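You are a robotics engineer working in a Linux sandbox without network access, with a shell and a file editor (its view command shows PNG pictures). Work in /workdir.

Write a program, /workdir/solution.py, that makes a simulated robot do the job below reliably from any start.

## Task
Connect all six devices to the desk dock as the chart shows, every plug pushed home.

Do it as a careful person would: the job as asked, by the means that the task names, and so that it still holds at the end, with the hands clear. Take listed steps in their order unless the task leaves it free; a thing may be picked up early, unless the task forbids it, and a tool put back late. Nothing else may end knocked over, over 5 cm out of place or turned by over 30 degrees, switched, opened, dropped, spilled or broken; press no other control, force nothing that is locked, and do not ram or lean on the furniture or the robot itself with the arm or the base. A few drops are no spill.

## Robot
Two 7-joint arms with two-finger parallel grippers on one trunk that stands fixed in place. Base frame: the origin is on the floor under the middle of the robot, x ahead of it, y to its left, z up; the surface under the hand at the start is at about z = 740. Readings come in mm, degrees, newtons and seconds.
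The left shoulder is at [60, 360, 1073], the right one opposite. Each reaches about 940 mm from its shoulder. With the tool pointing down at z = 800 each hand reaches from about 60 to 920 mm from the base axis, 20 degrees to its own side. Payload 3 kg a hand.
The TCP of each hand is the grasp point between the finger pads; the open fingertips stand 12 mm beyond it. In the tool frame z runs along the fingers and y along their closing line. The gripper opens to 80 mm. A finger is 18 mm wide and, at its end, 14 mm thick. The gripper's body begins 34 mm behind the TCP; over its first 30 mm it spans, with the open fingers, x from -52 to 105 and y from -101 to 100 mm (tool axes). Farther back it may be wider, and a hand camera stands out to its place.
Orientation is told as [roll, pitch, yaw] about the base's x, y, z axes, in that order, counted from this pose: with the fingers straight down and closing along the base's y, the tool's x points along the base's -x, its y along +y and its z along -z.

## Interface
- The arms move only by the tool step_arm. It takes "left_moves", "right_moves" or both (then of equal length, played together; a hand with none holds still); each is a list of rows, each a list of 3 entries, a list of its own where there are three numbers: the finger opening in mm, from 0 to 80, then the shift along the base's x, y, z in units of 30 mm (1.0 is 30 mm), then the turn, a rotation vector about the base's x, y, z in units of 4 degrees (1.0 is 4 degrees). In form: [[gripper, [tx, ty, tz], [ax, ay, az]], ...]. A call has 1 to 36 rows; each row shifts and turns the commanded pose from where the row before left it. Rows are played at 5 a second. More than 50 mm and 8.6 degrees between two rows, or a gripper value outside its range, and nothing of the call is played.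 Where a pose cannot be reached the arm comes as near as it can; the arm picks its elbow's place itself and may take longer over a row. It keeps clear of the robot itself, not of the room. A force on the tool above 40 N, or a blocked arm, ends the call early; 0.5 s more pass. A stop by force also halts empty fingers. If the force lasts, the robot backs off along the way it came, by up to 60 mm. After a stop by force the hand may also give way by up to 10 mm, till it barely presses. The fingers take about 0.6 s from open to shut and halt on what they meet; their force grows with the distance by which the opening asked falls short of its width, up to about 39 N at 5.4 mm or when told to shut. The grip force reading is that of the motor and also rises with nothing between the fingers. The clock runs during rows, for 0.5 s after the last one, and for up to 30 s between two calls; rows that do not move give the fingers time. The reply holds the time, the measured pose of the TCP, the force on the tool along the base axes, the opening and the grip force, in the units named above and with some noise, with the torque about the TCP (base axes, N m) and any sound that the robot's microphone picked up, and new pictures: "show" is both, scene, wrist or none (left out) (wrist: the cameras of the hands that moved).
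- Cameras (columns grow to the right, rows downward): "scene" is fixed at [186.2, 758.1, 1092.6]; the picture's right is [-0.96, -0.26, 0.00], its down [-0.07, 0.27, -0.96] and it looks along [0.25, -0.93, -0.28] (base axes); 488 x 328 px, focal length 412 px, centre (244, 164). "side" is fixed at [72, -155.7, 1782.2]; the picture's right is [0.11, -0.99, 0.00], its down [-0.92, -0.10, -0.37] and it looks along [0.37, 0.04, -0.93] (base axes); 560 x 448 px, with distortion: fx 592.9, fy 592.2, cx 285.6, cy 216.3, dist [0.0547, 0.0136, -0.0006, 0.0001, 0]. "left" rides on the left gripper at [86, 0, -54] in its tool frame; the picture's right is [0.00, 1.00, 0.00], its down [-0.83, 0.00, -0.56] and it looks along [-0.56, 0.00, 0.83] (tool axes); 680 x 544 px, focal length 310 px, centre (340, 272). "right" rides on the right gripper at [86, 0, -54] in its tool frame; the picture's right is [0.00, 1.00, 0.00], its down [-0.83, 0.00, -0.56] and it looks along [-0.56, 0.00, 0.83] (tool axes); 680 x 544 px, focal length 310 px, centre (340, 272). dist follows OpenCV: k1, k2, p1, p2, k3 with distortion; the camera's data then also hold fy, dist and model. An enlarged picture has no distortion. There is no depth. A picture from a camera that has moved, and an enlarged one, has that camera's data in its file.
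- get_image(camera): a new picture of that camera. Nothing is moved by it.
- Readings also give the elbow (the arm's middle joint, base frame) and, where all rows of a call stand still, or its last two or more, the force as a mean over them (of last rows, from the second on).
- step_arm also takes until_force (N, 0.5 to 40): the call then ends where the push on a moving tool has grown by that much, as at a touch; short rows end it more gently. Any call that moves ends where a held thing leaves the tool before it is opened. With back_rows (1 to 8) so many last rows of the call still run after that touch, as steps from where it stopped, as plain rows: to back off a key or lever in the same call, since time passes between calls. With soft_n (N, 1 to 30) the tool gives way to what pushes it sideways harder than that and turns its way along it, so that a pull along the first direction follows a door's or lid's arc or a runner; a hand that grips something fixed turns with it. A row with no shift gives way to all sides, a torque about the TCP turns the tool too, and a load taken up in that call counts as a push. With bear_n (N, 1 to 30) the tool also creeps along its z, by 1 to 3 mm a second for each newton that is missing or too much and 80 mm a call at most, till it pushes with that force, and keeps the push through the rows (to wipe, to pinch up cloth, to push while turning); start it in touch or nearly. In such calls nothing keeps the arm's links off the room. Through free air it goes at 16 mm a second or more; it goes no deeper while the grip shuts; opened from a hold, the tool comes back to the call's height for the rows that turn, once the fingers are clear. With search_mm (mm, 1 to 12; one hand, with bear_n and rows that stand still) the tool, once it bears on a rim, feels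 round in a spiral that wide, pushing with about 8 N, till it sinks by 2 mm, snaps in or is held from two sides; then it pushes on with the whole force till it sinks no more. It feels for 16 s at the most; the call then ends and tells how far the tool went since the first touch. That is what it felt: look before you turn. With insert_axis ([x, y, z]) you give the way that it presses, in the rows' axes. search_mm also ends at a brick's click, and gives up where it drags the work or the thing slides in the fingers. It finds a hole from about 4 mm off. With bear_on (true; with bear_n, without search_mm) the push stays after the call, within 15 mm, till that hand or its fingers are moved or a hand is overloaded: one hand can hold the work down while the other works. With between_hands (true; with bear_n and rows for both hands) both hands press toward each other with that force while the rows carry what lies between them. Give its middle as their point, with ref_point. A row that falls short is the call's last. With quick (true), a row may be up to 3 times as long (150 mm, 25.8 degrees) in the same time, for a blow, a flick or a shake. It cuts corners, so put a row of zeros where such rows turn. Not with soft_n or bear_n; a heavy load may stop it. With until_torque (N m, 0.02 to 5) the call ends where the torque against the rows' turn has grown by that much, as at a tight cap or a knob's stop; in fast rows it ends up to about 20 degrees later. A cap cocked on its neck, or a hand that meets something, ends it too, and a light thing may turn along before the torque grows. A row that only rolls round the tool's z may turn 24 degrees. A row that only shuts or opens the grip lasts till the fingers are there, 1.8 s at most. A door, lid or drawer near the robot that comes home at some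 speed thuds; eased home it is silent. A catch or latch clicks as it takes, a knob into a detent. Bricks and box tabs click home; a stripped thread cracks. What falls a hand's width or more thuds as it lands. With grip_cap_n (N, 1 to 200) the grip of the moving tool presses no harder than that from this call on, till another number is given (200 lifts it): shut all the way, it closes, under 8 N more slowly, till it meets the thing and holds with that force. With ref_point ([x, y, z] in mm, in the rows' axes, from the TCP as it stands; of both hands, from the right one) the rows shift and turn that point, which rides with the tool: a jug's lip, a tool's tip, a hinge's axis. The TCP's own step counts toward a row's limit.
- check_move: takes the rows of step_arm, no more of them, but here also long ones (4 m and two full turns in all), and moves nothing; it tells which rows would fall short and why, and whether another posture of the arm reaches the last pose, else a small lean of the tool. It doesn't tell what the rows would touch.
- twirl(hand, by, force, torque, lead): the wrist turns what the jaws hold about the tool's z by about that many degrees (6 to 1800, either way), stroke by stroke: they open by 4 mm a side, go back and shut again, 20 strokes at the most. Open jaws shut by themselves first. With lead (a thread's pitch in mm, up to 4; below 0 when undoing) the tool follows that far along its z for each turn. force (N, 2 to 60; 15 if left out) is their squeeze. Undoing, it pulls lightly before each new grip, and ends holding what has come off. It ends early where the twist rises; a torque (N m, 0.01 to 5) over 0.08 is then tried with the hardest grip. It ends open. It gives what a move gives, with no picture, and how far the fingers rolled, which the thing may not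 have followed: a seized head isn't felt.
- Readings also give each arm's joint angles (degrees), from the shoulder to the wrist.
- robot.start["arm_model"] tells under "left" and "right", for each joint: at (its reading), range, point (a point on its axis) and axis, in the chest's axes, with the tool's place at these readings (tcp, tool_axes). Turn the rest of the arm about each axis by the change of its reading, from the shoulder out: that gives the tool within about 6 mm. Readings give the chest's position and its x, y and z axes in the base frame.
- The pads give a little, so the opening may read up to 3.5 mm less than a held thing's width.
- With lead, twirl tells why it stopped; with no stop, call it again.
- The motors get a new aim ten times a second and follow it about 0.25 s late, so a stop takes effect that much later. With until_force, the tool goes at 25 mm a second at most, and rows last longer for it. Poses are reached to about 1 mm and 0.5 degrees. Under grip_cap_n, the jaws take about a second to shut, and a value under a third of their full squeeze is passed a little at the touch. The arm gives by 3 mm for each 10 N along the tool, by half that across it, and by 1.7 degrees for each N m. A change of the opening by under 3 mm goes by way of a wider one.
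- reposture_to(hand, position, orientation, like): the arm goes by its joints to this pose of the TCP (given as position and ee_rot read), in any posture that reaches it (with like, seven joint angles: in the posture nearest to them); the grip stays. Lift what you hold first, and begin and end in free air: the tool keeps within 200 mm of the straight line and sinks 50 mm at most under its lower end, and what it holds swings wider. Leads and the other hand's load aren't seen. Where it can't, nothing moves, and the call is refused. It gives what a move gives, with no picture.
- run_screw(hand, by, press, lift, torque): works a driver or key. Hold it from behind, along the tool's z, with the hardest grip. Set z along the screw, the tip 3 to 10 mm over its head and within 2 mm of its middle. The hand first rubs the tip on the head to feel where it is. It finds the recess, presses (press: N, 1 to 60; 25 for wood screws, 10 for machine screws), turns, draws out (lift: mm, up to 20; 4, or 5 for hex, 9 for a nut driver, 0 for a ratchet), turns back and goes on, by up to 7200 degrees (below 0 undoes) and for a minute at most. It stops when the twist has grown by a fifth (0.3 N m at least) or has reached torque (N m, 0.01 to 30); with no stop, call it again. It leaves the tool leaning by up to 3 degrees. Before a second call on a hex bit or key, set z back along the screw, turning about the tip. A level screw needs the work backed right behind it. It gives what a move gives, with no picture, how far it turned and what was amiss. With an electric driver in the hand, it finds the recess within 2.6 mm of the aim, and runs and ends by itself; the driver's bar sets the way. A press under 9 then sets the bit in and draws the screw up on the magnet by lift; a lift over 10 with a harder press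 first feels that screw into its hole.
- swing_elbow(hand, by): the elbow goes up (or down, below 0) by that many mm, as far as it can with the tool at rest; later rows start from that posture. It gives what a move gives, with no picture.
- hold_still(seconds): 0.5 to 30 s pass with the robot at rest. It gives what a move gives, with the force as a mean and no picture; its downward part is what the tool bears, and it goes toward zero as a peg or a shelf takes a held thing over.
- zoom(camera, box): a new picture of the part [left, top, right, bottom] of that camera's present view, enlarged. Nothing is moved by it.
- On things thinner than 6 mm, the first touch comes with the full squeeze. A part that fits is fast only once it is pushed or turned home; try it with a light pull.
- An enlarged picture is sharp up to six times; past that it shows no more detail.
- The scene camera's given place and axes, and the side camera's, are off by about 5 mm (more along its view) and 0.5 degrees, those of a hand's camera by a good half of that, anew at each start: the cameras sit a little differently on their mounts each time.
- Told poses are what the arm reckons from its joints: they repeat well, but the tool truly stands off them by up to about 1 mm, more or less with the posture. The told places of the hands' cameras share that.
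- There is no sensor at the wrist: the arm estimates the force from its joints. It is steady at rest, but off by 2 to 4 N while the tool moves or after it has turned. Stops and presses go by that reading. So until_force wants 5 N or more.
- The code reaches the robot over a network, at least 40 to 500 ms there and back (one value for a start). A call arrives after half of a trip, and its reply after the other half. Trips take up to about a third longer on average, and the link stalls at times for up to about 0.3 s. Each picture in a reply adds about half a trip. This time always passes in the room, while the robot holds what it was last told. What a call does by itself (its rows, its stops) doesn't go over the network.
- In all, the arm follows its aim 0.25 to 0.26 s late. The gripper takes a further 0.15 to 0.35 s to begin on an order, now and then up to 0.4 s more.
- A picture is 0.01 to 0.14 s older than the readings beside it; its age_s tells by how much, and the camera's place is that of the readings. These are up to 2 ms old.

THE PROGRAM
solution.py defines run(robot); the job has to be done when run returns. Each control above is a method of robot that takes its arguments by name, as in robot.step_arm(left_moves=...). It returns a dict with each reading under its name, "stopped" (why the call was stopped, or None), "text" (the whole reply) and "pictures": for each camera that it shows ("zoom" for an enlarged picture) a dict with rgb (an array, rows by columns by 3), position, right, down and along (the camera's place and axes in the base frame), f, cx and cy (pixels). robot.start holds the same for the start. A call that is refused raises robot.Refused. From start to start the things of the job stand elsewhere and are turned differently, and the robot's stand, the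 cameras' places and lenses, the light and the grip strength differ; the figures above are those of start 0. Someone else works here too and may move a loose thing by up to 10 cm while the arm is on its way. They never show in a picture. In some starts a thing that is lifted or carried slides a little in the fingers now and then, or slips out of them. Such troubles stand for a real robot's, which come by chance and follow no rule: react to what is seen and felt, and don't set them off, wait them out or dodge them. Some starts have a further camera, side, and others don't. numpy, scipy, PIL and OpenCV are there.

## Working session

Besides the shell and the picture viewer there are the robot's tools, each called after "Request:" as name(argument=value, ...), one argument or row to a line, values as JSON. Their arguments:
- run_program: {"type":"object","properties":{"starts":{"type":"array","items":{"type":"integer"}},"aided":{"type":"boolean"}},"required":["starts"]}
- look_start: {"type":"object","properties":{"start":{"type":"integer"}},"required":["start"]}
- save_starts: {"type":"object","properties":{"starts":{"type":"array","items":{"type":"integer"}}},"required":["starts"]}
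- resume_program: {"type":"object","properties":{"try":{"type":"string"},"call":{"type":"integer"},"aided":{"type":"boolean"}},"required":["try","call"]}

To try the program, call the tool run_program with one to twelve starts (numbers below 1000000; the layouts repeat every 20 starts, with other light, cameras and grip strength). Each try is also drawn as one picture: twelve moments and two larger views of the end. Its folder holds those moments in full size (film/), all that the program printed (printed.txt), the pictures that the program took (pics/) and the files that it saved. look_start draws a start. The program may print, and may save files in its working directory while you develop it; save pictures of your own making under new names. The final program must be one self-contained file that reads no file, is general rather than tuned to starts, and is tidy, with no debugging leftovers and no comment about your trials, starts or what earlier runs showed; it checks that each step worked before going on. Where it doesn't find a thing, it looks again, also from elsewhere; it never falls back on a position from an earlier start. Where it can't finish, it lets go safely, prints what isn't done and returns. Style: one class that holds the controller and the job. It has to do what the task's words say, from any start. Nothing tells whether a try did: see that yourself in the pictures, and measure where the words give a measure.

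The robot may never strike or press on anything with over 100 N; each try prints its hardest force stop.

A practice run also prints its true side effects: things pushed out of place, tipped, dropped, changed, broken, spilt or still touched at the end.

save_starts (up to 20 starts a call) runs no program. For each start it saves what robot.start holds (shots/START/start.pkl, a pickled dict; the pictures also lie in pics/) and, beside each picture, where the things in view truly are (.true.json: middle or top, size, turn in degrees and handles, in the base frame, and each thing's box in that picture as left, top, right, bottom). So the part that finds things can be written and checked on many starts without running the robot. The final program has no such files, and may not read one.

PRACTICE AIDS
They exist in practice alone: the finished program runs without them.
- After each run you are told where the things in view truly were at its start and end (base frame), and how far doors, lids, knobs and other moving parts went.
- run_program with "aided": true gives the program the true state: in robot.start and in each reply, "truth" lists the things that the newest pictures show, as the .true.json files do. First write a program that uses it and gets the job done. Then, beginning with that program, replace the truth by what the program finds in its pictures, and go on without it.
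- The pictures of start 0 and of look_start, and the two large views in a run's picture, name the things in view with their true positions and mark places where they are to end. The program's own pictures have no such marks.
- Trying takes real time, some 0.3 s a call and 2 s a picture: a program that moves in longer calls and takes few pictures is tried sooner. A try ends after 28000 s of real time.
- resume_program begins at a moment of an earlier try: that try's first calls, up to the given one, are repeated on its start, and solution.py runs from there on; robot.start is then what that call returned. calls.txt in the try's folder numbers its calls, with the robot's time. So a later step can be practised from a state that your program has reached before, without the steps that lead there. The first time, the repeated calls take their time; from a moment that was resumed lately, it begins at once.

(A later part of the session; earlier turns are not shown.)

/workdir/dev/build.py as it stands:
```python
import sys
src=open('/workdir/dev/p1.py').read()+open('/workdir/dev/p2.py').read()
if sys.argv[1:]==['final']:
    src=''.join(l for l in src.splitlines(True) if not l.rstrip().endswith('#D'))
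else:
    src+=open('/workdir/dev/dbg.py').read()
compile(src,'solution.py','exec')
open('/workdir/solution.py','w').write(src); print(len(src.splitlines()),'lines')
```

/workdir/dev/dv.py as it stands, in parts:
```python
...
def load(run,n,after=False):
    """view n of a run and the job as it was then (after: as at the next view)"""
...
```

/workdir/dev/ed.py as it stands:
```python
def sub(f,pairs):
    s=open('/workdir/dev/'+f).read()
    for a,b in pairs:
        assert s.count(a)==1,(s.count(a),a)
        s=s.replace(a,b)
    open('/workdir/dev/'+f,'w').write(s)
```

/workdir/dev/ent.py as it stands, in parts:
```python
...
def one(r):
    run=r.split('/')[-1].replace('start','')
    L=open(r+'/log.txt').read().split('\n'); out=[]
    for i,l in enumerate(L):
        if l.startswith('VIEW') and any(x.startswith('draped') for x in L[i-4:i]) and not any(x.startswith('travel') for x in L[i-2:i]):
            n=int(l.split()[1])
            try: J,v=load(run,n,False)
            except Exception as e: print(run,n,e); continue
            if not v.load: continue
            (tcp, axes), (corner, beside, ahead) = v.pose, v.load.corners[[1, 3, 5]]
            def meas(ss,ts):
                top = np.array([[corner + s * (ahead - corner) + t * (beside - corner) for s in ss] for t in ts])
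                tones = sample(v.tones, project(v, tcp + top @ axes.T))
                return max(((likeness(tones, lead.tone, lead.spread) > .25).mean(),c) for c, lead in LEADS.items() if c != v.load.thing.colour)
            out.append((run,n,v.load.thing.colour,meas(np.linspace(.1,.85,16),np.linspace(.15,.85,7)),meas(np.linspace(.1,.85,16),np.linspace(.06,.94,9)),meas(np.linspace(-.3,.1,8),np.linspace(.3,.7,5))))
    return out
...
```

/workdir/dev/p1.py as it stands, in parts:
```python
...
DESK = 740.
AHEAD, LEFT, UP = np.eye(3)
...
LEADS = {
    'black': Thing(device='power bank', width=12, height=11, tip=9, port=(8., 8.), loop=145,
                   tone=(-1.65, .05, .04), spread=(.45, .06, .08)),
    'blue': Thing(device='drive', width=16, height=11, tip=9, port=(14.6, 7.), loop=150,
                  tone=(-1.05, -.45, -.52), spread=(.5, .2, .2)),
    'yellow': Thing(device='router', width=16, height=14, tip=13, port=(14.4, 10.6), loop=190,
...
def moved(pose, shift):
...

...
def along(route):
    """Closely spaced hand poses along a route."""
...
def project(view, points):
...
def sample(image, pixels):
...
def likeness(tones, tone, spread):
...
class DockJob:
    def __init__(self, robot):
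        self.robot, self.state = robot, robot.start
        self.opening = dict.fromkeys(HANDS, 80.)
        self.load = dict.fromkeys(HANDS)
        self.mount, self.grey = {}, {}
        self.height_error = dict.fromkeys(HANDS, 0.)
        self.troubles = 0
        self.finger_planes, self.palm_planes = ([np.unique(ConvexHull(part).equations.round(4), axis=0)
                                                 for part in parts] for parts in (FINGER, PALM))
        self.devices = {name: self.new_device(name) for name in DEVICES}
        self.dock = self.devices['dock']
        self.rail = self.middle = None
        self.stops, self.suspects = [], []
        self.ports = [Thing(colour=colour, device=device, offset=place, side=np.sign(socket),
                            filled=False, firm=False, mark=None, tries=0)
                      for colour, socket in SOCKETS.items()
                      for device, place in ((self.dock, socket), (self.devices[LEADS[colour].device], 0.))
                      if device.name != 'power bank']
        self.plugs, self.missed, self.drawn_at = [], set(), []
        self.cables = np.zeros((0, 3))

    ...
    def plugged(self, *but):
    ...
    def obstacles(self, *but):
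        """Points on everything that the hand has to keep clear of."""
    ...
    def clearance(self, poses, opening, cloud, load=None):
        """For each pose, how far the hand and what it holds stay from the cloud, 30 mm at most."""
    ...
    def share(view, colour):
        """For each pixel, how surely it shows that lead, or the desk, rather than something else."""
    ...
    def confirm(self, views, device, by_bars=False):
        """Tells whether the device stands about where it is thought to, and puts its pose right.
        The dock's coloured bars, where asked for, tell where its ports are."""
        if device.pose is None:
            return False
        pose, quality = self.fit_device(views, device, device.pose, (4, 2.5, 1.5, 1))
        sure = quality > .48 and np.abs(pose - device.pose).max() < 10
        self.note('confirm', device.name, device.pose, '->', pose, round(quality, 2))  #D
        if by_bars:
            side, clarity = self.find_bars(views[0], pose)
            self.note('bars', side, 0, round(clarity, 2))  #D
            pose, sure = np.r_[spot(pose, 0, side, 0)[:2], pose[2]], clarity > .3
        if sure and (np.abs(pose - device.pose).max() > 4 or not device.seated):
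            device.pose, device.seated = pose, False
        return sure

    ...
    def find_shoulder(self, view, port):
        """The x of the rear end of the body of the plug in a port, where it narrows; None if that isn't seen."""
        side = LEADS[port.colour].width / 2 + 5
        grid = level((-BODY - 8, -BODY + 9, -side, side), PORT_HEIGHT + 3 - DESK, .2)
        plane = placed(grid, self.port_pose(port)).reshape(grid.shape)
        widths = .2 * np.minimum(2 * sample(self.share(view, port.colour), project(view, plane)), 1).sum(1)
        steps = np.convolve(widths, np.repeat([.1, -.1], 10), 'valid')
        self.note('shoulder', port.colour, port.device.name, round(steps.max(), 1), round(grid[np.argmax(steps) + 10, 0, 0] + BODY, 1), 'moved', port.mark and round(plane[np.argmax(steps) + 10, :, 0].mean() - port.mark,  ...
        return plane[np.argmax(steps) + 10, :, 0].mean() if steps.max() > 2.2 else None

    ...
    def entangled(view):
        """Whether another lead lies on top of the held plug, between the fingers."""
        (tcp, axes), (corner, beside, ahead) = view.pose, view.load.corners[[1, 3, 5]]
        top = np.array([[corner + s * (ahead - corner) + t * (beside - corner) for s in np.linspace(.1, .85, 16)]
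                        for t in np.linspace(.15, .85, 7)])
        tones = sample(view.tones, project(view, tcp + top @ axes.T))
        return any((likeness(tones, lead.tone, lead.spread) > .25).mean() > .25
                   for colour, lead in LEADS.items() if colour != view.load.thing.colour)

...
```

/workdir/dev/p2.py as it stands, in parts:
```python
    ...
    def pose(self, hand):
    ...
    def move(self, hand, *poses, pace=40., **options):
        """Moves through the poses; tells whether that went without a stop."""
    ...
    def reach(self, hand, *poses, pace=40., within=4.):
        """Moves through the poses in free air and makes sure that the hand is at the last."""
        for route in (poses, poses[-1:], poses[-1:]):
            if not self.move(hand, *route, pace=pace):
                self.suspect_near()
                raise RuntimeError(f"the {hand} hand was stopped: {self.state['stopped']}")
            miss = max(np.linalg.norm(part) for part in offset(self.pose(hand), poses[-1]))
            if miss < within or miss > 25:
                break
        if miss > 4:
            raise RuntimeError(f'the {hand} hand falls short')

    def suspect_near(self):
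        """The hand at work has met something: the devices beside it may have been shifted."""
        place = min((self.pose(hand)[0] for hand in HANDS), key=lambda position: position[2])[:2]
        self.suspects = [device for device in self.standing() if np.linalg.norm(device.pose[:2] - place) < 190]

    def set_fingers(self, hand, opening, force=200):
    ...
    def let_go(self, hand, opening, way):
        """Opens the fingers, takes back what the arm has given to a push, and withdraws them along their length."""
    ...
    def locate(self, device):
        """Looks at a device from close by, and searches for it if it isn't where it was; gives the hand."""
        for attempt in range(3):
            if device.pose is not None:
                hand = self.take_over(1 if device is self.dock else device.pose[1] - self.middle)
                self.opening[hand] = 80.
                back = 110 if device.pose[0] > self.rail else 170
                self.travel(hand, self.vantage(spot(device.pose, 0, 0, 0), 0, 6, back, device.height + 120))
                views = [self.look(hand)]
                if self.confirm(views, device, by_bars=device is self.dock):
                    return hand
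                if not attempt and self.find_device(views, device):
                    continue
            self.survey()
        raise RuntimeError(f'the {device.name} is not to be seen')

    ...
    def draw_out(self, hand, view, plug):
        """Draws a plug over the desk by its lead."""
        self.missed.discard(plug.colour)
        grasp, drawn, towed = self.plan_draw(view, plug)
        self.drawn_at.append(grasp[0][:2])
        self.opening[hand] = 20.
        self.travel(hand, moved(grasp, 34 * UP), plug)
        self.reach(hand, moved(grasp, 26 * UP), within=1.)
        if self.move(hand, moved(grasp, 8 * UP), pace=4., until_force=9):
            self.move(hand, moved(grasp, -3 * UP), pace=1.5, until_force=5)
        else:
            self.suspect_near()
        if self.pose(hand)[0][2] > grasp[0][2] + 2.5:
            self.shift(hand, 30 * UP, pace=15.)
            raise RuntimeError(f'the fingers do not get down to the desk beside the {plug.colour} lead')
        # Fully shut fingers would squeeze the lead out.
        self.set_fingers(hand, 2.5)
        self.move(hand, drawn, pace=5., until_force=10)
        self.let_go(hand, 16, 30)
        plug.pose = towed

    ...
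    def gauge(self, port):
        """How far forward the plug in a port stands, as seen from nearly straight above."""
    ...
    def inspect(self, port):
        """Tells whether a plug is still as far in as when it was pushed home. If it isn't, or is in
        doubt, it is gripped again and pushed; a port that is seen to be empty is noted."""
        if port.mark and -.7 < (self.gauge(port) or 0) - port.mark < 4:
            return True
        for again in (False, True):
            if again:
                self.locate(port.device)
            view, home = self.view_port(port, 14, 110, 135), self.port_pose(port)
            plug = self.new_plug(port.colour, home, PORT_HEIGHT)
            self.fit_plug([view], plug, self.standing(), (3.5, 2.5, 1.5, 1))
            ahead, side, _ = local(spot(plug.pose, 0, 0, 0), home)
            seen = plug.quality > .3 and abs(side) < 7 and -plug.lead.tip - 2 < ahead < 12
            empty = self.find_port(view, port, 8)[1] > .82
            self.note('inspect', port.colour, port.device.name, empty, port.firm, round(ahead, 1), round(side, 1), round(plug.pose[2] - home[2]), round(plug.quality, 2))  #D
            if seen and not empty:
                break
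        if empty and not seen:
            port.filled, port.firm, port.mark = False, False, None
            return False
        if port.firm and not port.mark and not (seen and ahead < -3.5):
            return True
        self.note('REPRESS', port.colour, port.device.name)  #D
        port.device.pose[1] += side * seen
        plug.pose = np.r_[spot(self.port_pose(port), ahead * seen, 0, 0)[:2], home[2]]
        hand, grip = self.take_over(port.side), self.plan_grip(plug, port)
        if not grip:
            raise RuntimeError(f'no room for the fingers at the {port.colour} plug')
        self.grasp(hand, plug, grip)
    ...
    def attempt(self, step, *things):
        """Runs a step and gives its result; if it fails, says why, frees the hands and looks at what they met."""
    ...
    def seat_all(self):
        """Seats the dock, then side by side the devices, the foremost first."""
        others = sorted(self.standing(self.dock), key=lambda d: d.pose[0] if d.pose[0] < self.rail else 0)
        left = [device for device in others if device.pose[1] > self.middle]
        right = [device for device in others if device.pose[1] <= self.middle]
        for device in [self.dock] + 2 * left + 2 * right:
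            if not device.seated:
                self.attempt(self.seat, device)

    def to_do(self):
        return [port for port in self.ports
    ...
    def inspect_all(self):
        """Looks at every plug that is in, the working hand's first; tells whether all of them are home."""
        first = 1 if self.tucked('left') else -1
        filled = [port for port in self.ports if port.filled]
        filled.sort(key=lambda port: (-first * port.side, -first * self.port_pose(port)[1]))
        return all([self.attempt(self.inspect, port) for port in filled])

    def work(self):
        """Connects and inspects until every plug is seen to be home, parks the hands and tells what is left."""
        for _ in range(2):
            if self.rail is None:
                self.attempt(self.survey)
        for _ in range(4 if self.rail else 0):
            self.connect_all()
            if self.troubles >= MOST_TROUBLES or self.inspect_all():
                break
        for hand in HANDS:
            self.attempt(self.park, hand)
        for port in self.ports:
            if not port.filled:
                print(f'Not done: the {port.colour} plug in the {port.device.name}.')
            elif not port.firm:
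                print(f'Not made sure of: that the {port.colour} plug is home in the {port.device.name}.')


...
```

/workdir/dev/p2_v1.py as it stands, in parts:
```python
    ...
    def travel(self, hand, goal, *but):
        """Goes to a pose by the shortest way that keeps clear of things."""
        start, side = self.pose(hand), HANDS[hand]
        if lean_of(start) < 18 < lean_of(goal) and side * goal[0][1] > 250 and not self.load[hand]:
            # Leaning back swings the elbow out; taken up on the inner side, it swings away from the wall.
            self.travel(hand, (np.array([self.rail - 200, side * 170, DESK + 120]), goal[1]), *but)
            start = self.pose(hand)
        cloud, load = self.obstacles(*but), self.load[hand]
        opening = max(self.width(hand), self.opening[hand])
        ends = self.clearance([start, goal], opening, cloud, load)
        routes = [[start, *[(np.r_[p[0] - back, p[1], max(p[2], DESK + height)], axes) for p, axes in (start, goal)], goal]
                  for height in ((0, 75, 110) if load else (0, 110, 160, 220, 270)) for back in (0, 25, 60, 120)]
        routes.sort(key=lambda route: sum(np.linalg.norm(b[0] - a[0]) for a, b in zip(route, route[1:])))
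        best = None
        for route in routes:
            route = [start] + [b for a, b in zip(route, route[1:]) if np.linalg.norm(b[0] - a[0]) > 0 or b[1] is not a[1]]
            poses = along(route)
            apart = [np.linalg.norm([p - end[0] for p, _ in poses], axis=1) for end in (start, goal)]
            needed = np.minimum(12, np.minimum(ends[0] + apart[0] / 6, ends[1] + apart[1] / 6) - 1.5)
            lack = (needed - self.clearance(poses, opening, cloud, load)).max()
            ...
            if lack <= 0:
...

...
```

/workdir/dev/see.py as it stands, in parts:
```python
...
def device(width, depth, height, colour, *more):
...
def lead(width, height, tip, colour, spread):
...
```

```bash
cd /workdir/dev; python3 - <<'P'
s=open('ent.py').read()
s=s.replace("return max(((likeness(tones, lead.tone, lead.spread) > .25).mean(),c) for c, lead in LEADS.items() if c != v.load.thing.colour)","return max(((sample(J.share(v,c),project(v, tcp + top @ axes.T))>.6).mean(),c) for c, lead in LEADS.items() if c != v.load.thing.colour and (c!='black' or ts[0]>.1 and ss[0]>0))")
s=s.replace("meas(np.linspace(.1,.85,16),np.linspace(.06,.94,9)),meas(np.linspace(-.3,.1,8),np.linspace(.3,.7,5))","meas(np.linspace(-.05,.85,19),np.linspace(.06,.94,9)),meas(np.linspace(-.25,.85,23),np.linspace(.06,.94,9))")
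s=s.replace("[:30]","[:14]")
open('ent.py','w').write(s)
P
python ent.py
```

```text
379
035_205 56 red 0.48white 0.42white 0.39white
036_225 65 white 0.00yellow 0.11yellow 0.11yellow
034_185 46 yellow 0.02white 0.01white 0.01white
032_160 24 green 0.00yellow 0.00yellow 0.00yellow
032_160 32 red 0.00yellow 0.00yellow 0.00yellow
032_160 39 white 0.00yellow 0.00yellow 0.00yellow
032_160 43 white 0.00yellow 0.00yellow 0.00yellow
032_160 47 black 0.00yellow 0.00yellow 0.00yellow
032_160 51 blue 0.00yellow 0.00yellow 0.00yellow
032_160 58 yellow 0.00white 0.00white 0.00white
032_162 20 green 0.00yellow 0.00yellow 0.00yellow
032_162 28 red 0.00yellow 0.00yellow 0.00yellow
032_162 35 white 0.00yellow 0.00yellow 0.00yellow
032_162 39 white 0.00yellow 0.00yellow 0.00yellow

035_205 56 red 0.48white 0.42white 0.39white
036_225 65 white 0.00yellow 0.11yellow 0.11yellow
036_225 54 red 0.00yellow 0.00yellow 0.02white
034_185 46 yellow 0.02white 0.01white 0.01white
036_231 61 white 0.00yellow 0.00yellow 0.00yellow
032_160 24 green 0.00yellow 0.00yellow 0.00yellow
032_160 32 red 0.00yellow 0.00yellow 0.00yellow
032_160 39 white 0.00yellow 0.00yellow 0.00yellow
032_160 43 white 0.00yellow 0.00yellow 0.00yellow
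032_160 47 black 0.00yellow 0.00yellow 0.00yellow
032_160 51 blue 0.00yellow 0.00yellow 0.00yellow
032_160 58 yellow 0.00white 0.00white 0.00white
032_162 20 green 0.00yellow 0.00yellow 0.00yellow
032_162 28 red 0.00yellow 0.00yellow 0.00yellow
```

```bash
cd /workdir/dev; grep -nE "^ *(32[4-9]|35[7-9]|360)\b" ../runs/036_start225/calls.txt | cut -c1-150; python res.py 036_225 62 "
h='right'
J.look(h)
J.set_fingers(h,16); J.look(h)
J.shift(h,30*UP,pace=15.); J.look(h)
J.shift(h,25*UP,pace=15.); J.look(h)
J.opening[h]=44.
J.move(h,stance((551,-31,812),14,17.3),pace=45.); J.look(h)
"
```

```text
324:324 691.0 s step_arm
325:325 692.7 s step_arm
326:326 696.7 s step_arm
327:327 698.5 s step_arm
328:328 700.7 s step_arm
329:329 703.3 s step_arm
357:357 757.8 s step_arm
358:358 760.9 s step_arm
359:359 763.1 s step_arm
360:360 765.4 s step_arm
```

Request:
resume_program(
  try="036_start225",
  call=326,
)

```text
start 225: the program ran to its end; ended at 708 s after 9 calls; force stops 2, the hardest at 40 N; side effects: none; picture: runs/037_start225/film.png
truly, at the start (base frame, mm): yellow lead middle [410.0, 133.0, 743.0]; yellow plug middle [527.0, -58.0, 747.0], turned -93.0 degrees; yellow plug middle [543.0, 313.0, 747.0], turned -93.0 degrees; blue lead middle [333.0, 75.0, 742.0]; blue plug middle [397.0, -60.0, 745.0], turned -104.0 degrees; blue plug middle [452.0, 164.0, 745.0], turned -104.0 degrees; black lead middle [503.0, 96.0, 744.0]; black plug middle [538.0, 35.0, 745.0], turned -90.0 degrees; green lead middle [431.0, -208.0, 746.0]; green plug middle [502.0, -169.0, 746.0], turned -96.0 degrees; green plug middle [491.0, -264.0, 746.0], turned -99.0 degrees; red lead middle [388.0, -233.0, 743.0]; red plug middle [468.0, -109.0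, 745.0], turned -83.0 degrees; red plug middle [493.0, -334.0, 746.0], turned -82.0 degrees; white lead middle [467.0, -318.0, 742.0]; white plug middle [551.0, -110.0, 745.0], turned -81.0 degrees
truly, at the end (base frame, mm): yellow lead middle [477.0, 153.0, 749.0]; yellow plug middle [595.0, -41.0, 768.0], turned -90.0 degrees; yellow plug middle [595.0, 310.0, 768.0], turned -90.0 degrees; blue lead middle [490.0, 105.0, 753.0]; blue plug middle [593.0, -3.0, 768.0], turned -90.0 degrees; blue plug middle [578.0, 218.0, 768.0], turned -90.0 degrees; black lead middle [524.0, 85.0, 752.0]; black plug middle [593.0, 35.0, 768.0], turned -90.0 degrees; green lead middle [531.0, -197.0, 763.0]; green plug middle [595.0, -155.0, 768.0], turned -90.0 degrees; green plug middle [601.0, -240.0, 768.0], turned -90.0 degrees; red lead middle [503.0, -236.0, 753.0]; red plug middle [592.0, -117.0, 768.0], turned -89.0 degrees; red plug middle [602.0, -348.0, 768.0], turned -90.0 degrees; white lead middle [425.0, -293.0, 743.0]; white plug middle [583.0, -93.0, 745.0], turned -80.0 degrees
t 706.8 views 5 calls 9
```

```bash
cd /workdir/dev; ls ../runs | tail -3; cat ../runs/037_start225/log.txt | cut -c1-160; python sv.py 3 0.75 037_225:0p,1p,2p,3p,4p
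```

```text
s37
s38
s39
VIEW 0 #1 cpu 2
    #2 t699.3 r n2 p[481.7, -132.3, 753.9] r[0.0, 0.0, 0.0] F[0.8, -1.2, -1.9] w15.8 el[120, -84, 1237] q[-88, -51, 125, 132, 74, 41, -20]  
VIEW 1 #3 cpu 2
    #4 t701.8 r n4 p[481.8, -132.3, 783.1] r[0.0, 0.0, 0.0] F[-0.2, -2.3, -4.1] w15.8 el[108, -93, 1255] q[-85, -48, 121, 134, 70, 42, -18]  
VIEW 2 #5 cpu 2
    #6 t704.1 r n3 p[482.0, -132.6, 808.4] r[0.0, 0.0, 0.0] F[0.7, -2.2, -3.5] w15.8 el[98, -102, 1270] q[-82, -45, 116, 135, 67, 44, -16]  
VIEW 3 #7 cpu 2
    #8 t706.8 r n5 p[550.4, -30.9, 812.9] r[-0.2, -13.9, 17.2] F[1.2, -2.1, -1.3] w43.8 el[110, -80, 1233] q[-86, -52, 124, 120, 73, 34, -28]  
VIEW 4 #9 cpu 2
```

View /workdir/v/a.png

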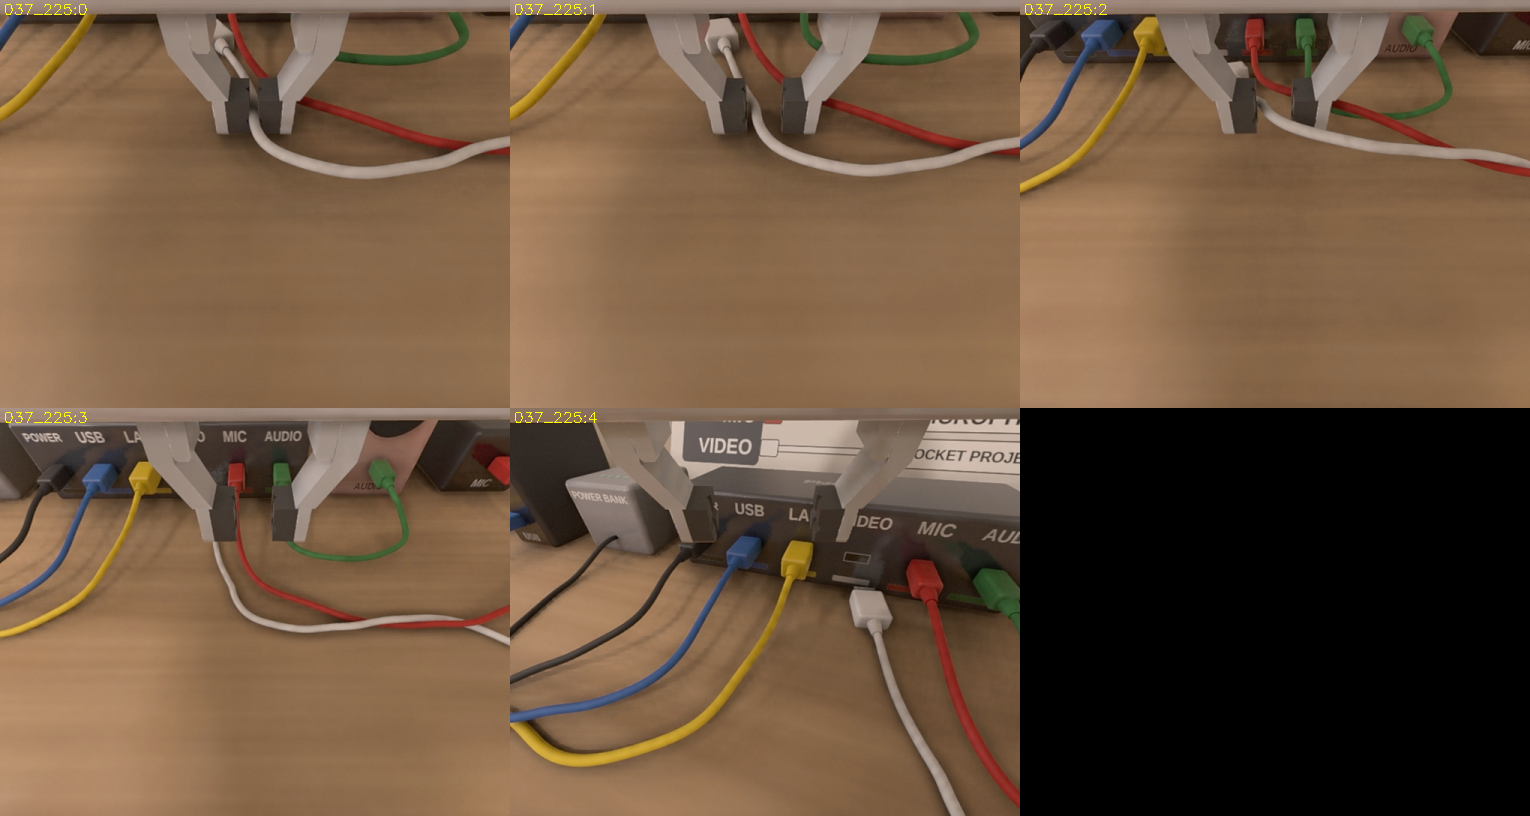

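```bash
cd /workdir/dev; python res.py 036_225 67 "
h='right'
J.look(h)
J.move(h,stance((577,-79,809),14),pace=15.); J.look(h)
J.set_fingers(h,80.); J.look(h)
J.move(h,stance((520,-79,790),14),pace=6.,until_force=8); J.look(h)
J.move(h,stance((470,-79,775),14),pace=6.,until_force=8); J.look(h)
J.move(h,stance((470,-79,860),14),pace=6.,until_force=8); J.look(h)
"
```

```text
(no output)
```

Request:
resume_program(
  try="036_start225",
  call=360,
)

```text
start 225: the program ran to its end; ended at 785 s after 11 calls; force stops 1, the hardest at 51 N; side effects: dk router lead is still touched; picture: runs/038_start225/film.png
truly, at the start (base frame, mm): yellow lead middle [410.0, 133.0, 743.0]; yellow plug middle [527.0, -58.0, 747.0], turned -93.0 degrees; yellow plug middle [543.0, 313.0, 747.0], turned -93.0 degrees; blue lead middle [333.0, 75.0, 742.0]; blue plug middle [397.0, -60.0, 745.0], turned -104.0 degrees; blue plug middle [452.0, 164.0, 745.0], turned -104.0 degrees; black lead middle [503.0, 96.0, 744.0]; black plug middle [538.0, 35.0, 745.0], turned -90.0 degrees; green lead middle [431.0, -208.0, 746.0]; green plug middle [502.0, -169.0, 746.0], turned -96.0 degrees; green plug middle [491.0, -264.0, 746.0], turned -99.0 degrees; red lead middle [388.0, -233.0, 743.0]; red plug middle [468.0, -109.0, 745.0], turned -83.0 degrees; red plug middle [493.0, -334.0, 746.0], turned -82.0 degrees; white lead middle [467.0, -318.0, 742.0]; white plug middle [551.0, -110.0, 745.0], turned -81.0 degrees
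truly, at the end (base frame, mm): yellow lead middle [491.0, 94.0, 792.0]; yellow plug middle [581.0, -41.0, 769.0], turned -90.0 degrees; yellow plug middle [595.0, 310.0, 768.0], turned -90.0 degrees; blue lead middle [486.0, 105.0, 775.0]; blue plug middle [580.0, -4.0, 768.0], turned -90.0 degrees; blue plug middle [578.0, 218.0, 768.0], turned -90.0 degrees; black lead middle [519.0, 87.0, 751.0]; black plug middle [581.0, 34.0, 768.0], turned -90.0 degrees; green lead middle [525.0, -199.0, 761.0]; green plug middle [582.0, -156.0, 768.0], turned -90.0 degrees; green plug middle [601.0, -240.0, 768.0], turned -90.0 degrees; red lead middle [535.0, -204.0, 775.0]; red plug middle [576.0, -116.0, 769.0], turned -95.0 degrees; red plug middle [601.0, -344.0, 767.0], turned -100.0 degrees; white lead middle [467.0, -265.0, 750.0]; white plug middle [578.0, -80.0, 768.0], turned -89.0 degrees
t 784.4 views 6 calls 11
```

```bash
cd /workdir/dev; cat ../runs/038_start225/log.txt | cut -c1-130; python sv.py 3 0.75 038_225:0p,1p,2p,3p,4p,5p
```

```text
VIEW 0 #1 cpu 1
    #2 t768.1 r n5 p[577.9, -80.7, 810.2] r[0.2, -14.5, -0.7] F[-0.7, 0.0, -1.2] w44.3 el[124, -74, 1217] q[-89, -55, 121, 120, 74
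VIEW 1 #3 cpu 1
    #4 t770.7 r n2 p[577.5, -80.9, 809.9] r[0.1, -14.4, -0.6] F[-2.4, -0.5, -2.3] w79.8 el[124, -74, 1217] q[-89, -56, 121, 120, 7
VIEW 2 #5 cpu 1
    #6 t775.0 r n12 p[521.5, -78.7, 790.4] r[0.2, -14.3, -0.4] F[0.1, -1.0, 1.9] w80.0 el[92, -74, 1227] q[-82, -53, 123, 128, 78,
VIEW 3 #7 cpu 1
    #8 t779.1 r n10 p[469.7, -78.0, 775.3] r[0.1, -14.0, 0.0] F[-0.3, 1.3, -1.5] w80.0 el[64, -77, 1236] q[-77, -51, 125, 134, 83,
VIEW 4 #9 cpu 1
    #10 t784.4 r n16 p[469.9, -79.7, 859.2] r[0.1, -13.9, 0.0] F[2.0, -2.5, -2.2] w80.0 el[30, -111, 1282] q[-65, -44, 109, 139, 6
VIEW 5 #11 cpu 1
```

View /workdir/v/a.png

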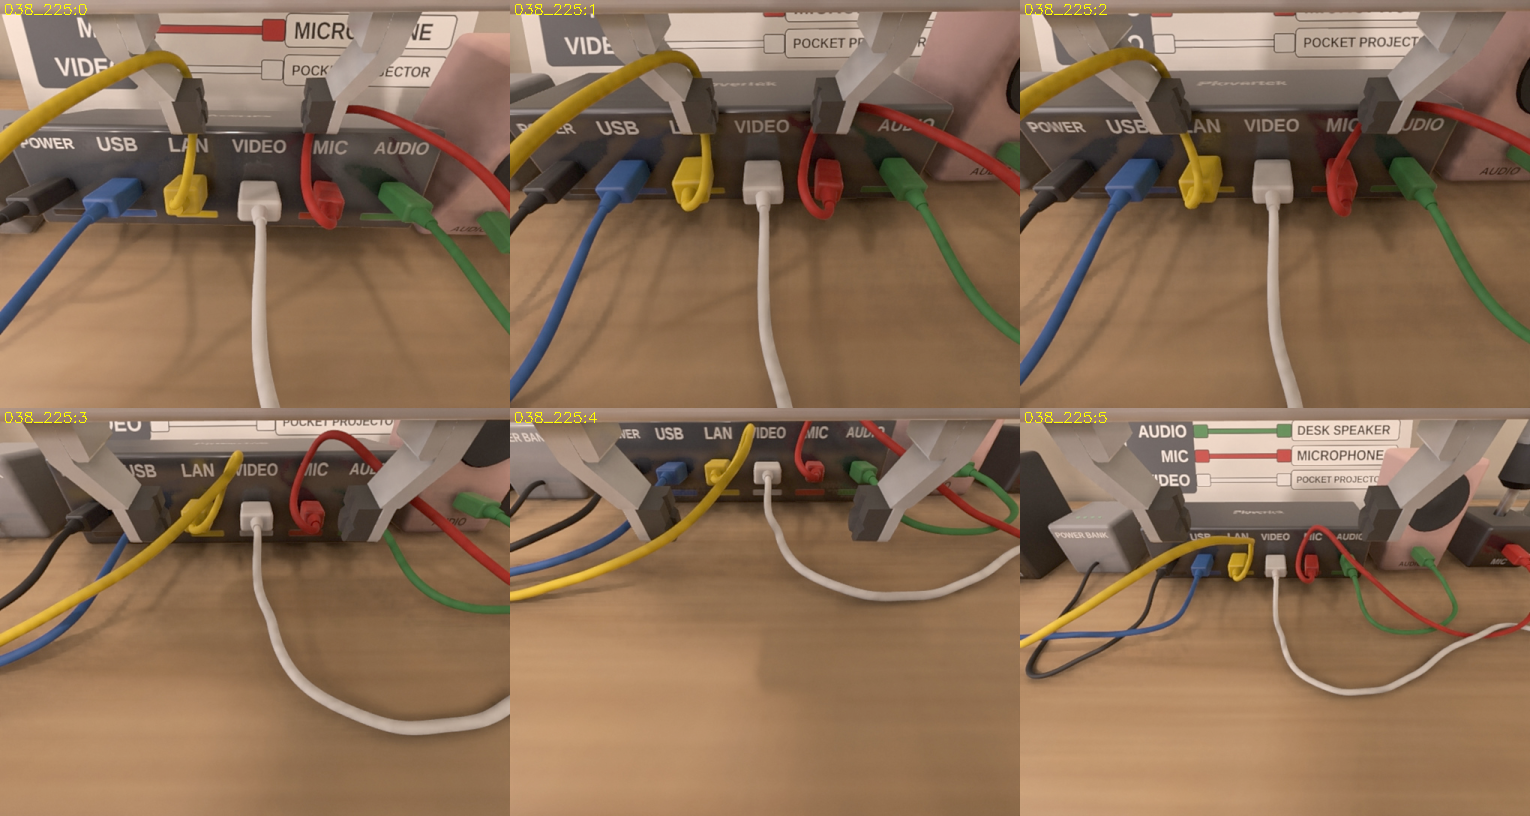

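```bash
cd /workdir/dev; python3 - <<'P'
from ed import sub
sub('p1.py',[
("""                        for t in np.linspace(.15, .85, 7)])
        tones = sample(view.tones, project(view, tcp + top @ axes.T))
        return any((likeness(tones, lead.tone, lead.spread) > .25).mean() > .25
""","""                        for t in np.linspace(.06, .94, 9)])
        tones = sample(view.tones, project(view, tcp + top @ axes.T))
        # The edges of the finger pads pass for black.
        return any((likeness(tones, lead.tone, lead.spread) > .25).mean() > (.25 if colour == 'black' else .06)
"""),
("where it narrows; None if that isn't seen.","where it narrows; 0 if that isn't seen."),
("if steps.max() > 2.2 else None","if steps.max() > 2.2 else 0."),
])
sub('p2.py',[
("""        for route in (poses, poses[-1:], poses[-1:]):
            if not self.move(hand, *route, pace=pace):
                self.suspect_near()
                raise RuntimeError(f"the {hand} hand was stopped: {self.state['stopped']}")
""","""        start = self.pose(hand)
        for route in (poses, poses[-1:], poses[-1:]):
            if not self.move(hand, *route, pace=pace):
                reason = self.state['stopped']
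                self.suspect_near()
                if not self.load[hand]:
                    self.unhook(hand, [start, *poses])
                raise RuntimeError(f'the {hand} hand was stopped: {reason}')
"""),
("""    def suspect_near(self):
""","""    def unhook(self, hand, route):
        \"\"\"Takes a stopped hand back along its route and then, wide open, out of any lead that hangs on a finger.\"\"\"
        poses, (place, axes) = along(route), route[0]
        passed = np.argmin([np.linalg.norm(pose[0] - self.pose(hand)[0]) for pose in poses])
        out = np.array([max(place[0] - 110, 340), place[1], DESK + 40]), axes
        if place[2] < DESK + 110 and self.move(hand, *poses[:passed + 1:3][::-1], pace=10.):
            if self.clearance(along([route[0], out]), 80, self.obstacles()).min() > 2:
                self.set_fingers(hand, 80.)
                self.move(hand, out, moved(out, 120 * UP), pace=6., until_force=12)

    def suspect_near(self):
"""),
("        self.let_go(hand, 16, 30)\n","        self.let_go(hand, 16, 55)\n"),
("""        if port.mark and -.7 < (self.gauge(port) or 0) - port.mark < 4:
            return True
        for again in (False, True):
            if again:
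                self.locate(port.device)
""","""        self.settle(port.device)
        if port.mark and -.7 < self.gauge(port) - port.mark < 4:
            return True
        for again in (False, True):
            if again:
                self.locate(port.device)
                self.settle(port.device)
"""),
("if port.firm and not port.mark and not (seen and ahead < -3.5):","if port.mark == 0 and not (seen and ahead < -3.5):"),
("""            if not device.seated:
                self.attempt(self.seat, device)

""","""            self.settle(device)

    def settle(self, device):
        if not device.seated:
            self.attempt(self.seat, device)

"""),
])
P
grep -n "shoulder" ../runs/036_start225/log.txt | head -9
python res.py 036_225 67 "
h='right'
import re
marks={}
for c,d,o in $(python3 - <<'P'
L=[l.split() for l in open('/workdir/runs/036_start225/log.txt') if l.startswith('shoulder')][:9]
print([(l[1],l[2],float(l[4])) for l in L])
P
):
    p=P[c,d]; p.firm=True; p.mark=J.port_pose(p)[0]-BODY+o
P['white','dock'].firm=True
J.suspect_near()
def step():
    J.unhook(h,[stance((576.6,-79.2,808.7),13.6),stance((577,-79,850),13.6),stance((659,-79,850),0),stance((659,-79,838),0)])
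    J.look(h)
    raise RuntimeError('stopped')
globals().update(locals())
J.attempt(step)
J.work()
"
```

```text
217:shoulder green dock 3.8 -2.2 moved None
290:shoulder green speaker 3.8 -1.2 moved None
333:shoulder black dock 4.3 -0.2 moved None
371:shoulder blue dock 7.2 -0.8 moved None
405:shoulder blue drive 7.0 -0.8 moved None
443:shoulder yellow dock 5.6 -1.2 moved None
477:shoulder yellow router 5.5 -1.6 moved None
559:shoulder red dock 3.7 -1.2 moved None
596:shoulder red microphone 3.7 1.4 moved None
```

Request:
resume_program(
  try="036_start225",
  call=360,
)

```text
start 225: the program ran to its end; ended at 1309 s after 276 calls; force stops 1, the hardest at 51 N; side effects: none; picture: runs/039_start225/film.png
truly, at the start (base frame, mm): yellow lead middle [410.0, 133.0, 743.0]; yellow plug middle [527.0, -58.0, 747.0], turned -93.0 degrees; yellow plug middle [543.0, 313.0, 747.0], turned -93.0 degrees; blue lead middle [333.0, 75.0, 742.0]; blue plug middle [397.0, -60.0, 745.0], turned -104.0 degrees; blue plug middle [452.0, 164.0, 745.0], turned -104.0 degrees; black lead middle [503.0, 96.0, 744.0]; black plug middle [538.0, 35.0, 745.0], turned -90.0 degrees; green lead middle [431.0, -208.0, 746.0]; green plug middle [502.0, -169.0, 746.0], turned -96.0 degrees; green plug middle [491.0, -264.0, 746.0], turned -99.0 degrees; red lead middle [388.0, -233.0, 743.0]; red plug middle [468.0, -109.0, 745.0], turned -83.0 degrees; red plug middle [493.0, -334.0, 746.0], turned -82.0 degrees; white lead middle [467.0, -318.0, 742.0]; white plug middle [551.0, -110.0, 745.0], turned -81.0 degrees
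truly, at the end (base frame, mm): yellow lead middle [500.0, 102.0, 758.0]; yellow plug middle [595.0, -42.0, 768.0], turned -89.0 degrees; yellow plug middle [595.0, 310.0, 768.0], turned -90.0 degrees; blue lead middle [490.0, 108.0, 752.0]; blue plug middle [593.0, -4.0, 768.0], turned -90.0 degrees; blue plug middle [578.0, 218.0, 768.0], turned -90.0 degrees; black lead middle [524.0, 87.0, 751.0]; black plug middle [593.0, 34.0, 768.0], turned -90.0 degrees; green lead middle [532.0, -198.0, 758.0]; green plug middle [595.0, -155.0, 768.0], turned -90.0 degrees; green plug middle [601.0, -240.0, 768.0], turned -90.0 degrees; red lead middle [540.0, -213.0, 759.0]; red plug middle [590.0, -124.0, 758.0], turned -78.0 degrees; red plug middle [602.0, -348.0, 768.0], turned -90.0 degrees; white lead middle [493.0, -263.0, 752.0]; white plug middle [592.0, -80.0, 768.0], turned -88.0 degrees
783 s: stopped
969 s: the fingers did not close on the green plug alone
1032 s: the fingers did not close on the red plug alone
1161 s: the fingers did not close on the red plug alone
1209 s: the fingers did not close on the red plug alone
1290 s: the fingers did not close on the red plug alone
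t 1309.1 views 70 calls 276
```

```bash
cd /workdir/dev; bash lg.sh 039; grep -E "pushed|confirm|INSERT" ../runs/039_start225/log.txt | cut -c1-140
```

```text
== 039_start225 t 1309.1 views 70 calls 276
  
  !! t783 #4 v0 stopped
 bars 9 0 0.45 whi/pro sh(v11 red mic 2.8 -0.2 moved -1.6) insp(v12 red False True 1.4 -0.3 -14 0.47) REPRESS sh(v15 gre doc 2.0 -1.8 moved 0.3) insp(v16 gre False True 1.0 -7.9 4 0.53) bars 5 0 0.57 insp(v18 gre False True 1.0 -7.8 4 0.52) REPRESS 
  !! t969 #94 v18 the fingers did not close on the green plug alone
 sh(v19 red doc 2.3 -3.0 moved -1.9) insp(v20 red False True -3.7 -10.2 -12 0.41) bars 3 0 0.47 insp(v24 red False True -2.1 -6.4 -26 0.34) REPRESS light(-8.6) light(-8.3) 
  !! t1032 #125 v24 the fingers did not close on the red plug alone
 insp(v25 whi False True 0.0 3.1 0 0.57) REPRESS sh(v27 yel doc 5.4 0.2 moved -1.0) insp(v28 yel False True 0.9 0.1 8 0.55) REPRESS sh(v40 red doc 2.2 -2.8 moved -4.0) insp(v41 red False True -7.9 -1.9 6 0.51) REPRESS light(-12.0) light(-12.0) 
  !! t1161 #194 v41 the fingers did not close on the red plug alone
 sh(v50 red doc 2.7 -3.2 moved -4.4) insp(v51 red False True -8.8 -0.3 15 0.51) REPRESS light(-11.4) light(-12.0) 
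  !! t1209 #223 v51 the fingers did not close on the red plug alone
 sh(v64 red doc 2.7 -3.2 moved -4.4) insp(v65 red False True -8.9 -0.1 16 0.52) REPRESS light(-11.5) light(-12.0) 
  !! t1290 #266 v65 the fingers did not close on the red plug alone

confirm dock [606.9 -60.1   0. ] -> [587.9 -59.7  -0.3] 0.66
confirm speaker [ 612.3 -239.9    0. ] -> [ 611.7 -240.3   -0.3] 0.73
confirm dock [587.9 -57.8  -0.3] -> [587.9 -58.8  -1.3] 0.64
pushed dock short -1.9 [-2.2, -0.6, -0.7] True
confirm dock [606.8 -57.8   0. ] -> [606.  -60.8  -0.1] 0.65
INSERT white projector snap True short [ 0.2  0.1 -0.3] [-15.7, 3.3, 2.8] False snap
INSERT white projector snap True short [ 0.1  0.1 -0.4] [-21.7, 3.9, 3.9] False None
INSERT red microphone snap True short [-2.5  0.3 -0.1] [-10.8, 1.4, 2.8] False None
INSERT red microphone snap True short [-2.6  0.4 -0.1] [-17.2, 3.0, 3.2] False None
confirm dock [606.8 -51.8   0. ] -> [606.2 -60.   -0.6] 0.67
confirm dock [606.8 -51.8   0. ] -> [606.  -59.4  -1. ] 0.65
confirm dock [606.  -57.4  -1. ] -> [606.  -59.   -1.3] 0.67
pushed dock short 0.4 [-8.0, 2.9, 0.0] True
confirm dock [604.5 -58.    0. ] -> [606.1 -59.6  -0.8] 0.69
INSERT white dock snap True short [-1.   0.1  0.7] [-14.8, -1.7, 4.1] False None
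INSERT white dock snap True short [-1.2  0.2  0.5] [-21.3, -1.9, 4.1] False None
INSERT yellow dock snap True short [-2.3  0.7  0.5] [-11.1, 0.1, 2.0] False None
INSERT yellow dock snap True short [-2.3  0.7  0.6] [-17.7, 1.2, 3.4] False None
```

```bash
cd /workdir/dev; python3 - <<'P'
from ed import sub
sub('p1.py',[
("filled=False, firm=False, mark=None, tries=0)","filled=False, firm=False, mark=None, checked=False, tries=0)"),
("The dock's coloured bars, where asked for, tell where its ports are.","Where asked for, the coloured bars of the still empty dock tell where its ports are."),
])
sub('p2.py',[
("by_bars=device is self.dock):","by_bars=device is self.dock and not self.plugged()):"),
("""        return all([self.attempt(self.inspect, port) for port in filled])
""","""        for port in filled:
            port.checked = self.attempt(self.inspect, port)
        return all(port.checked for port in filled)
"""),
("            elif not port.firm:\n","            elif not port.checked:\n"),
])
P
cp p1.py p1_040.py; cp p2.py p2_040.py
python build.py final; awk 'length>120' ../solution.py; grep -nE "note|#D|open\(|pickle|lean_of" ../solution.py; python -m pyflakes ../solution.py 2>&1 | head; sed -n '/def inspect(self/,/def attempt/p' ../solution.py; cp ../solution.py final_040.py
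```

```text
1440 lines
1140:        """Closes the fingers on a plug, and notes in the grip how it sits in them."""
1327:        doubt, it is gripped again and pushed; a port that is seen to be empty is noted."""
python3.13: No module named pyflakes
    def inspect(self, port):
        """Tells whether a plug is still as far in as when it was pushed home. If it isn't, or is in
        doubt, it is gripped again and pushed; a port that is seen to be empty is noted."""
        self.settle(port.device)
        if port.mark and -.7 < self.gauge(port) - port.mark < 4:
            return True
        for again in (False, True):
            if again:
                self.locate(port.device)
                self.settle(port.device)
            view, home = self.view_port(port, 14, 110, 135), self.port_pose(port)
            plug = self.new_plug(port.colour, home, PORT_HEIGHT)
            self.fit_plug([view], plug, self.standing(), (3.5, 2.5, 1.5, 1))
            ahead, side, _ = local(spot(plug.pose, 0, 0, 0), home)
            seen = plug.quality > .3 and abs(side) < 7 and -plug.lead.tip - 2 < ahead < 12
            empty = self.find_port(view, port, 8)[1] > .82
            if seen and not empty:
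                break
        if empty and not seen:
            port.filled, port.firm, port.mark = False, False, None
            return False
        if port.mark == 0 and not (seen and ahead < -3.5):
            return True
        port.device.pose[1] += side * seen
        plug.pose = np.r_[spot(self.port_pose(port), ahead * seen, 0, 0)[:2], home[2]]
        hand, grip = self.take_over(port.side), self.plan_grip(plug, port)
        if not grip:
            raise RuntimeError(f'no room for the fingers at the {port.colour} plug')
        self.grasp(hand, plug, grip)
        self.push_home(hand, port)
        port.mark = self.gauge(port) if port.firm else None
        return False

    # ------------------------------------------------------------------ the job

    def attempt(self, step, *things):
```

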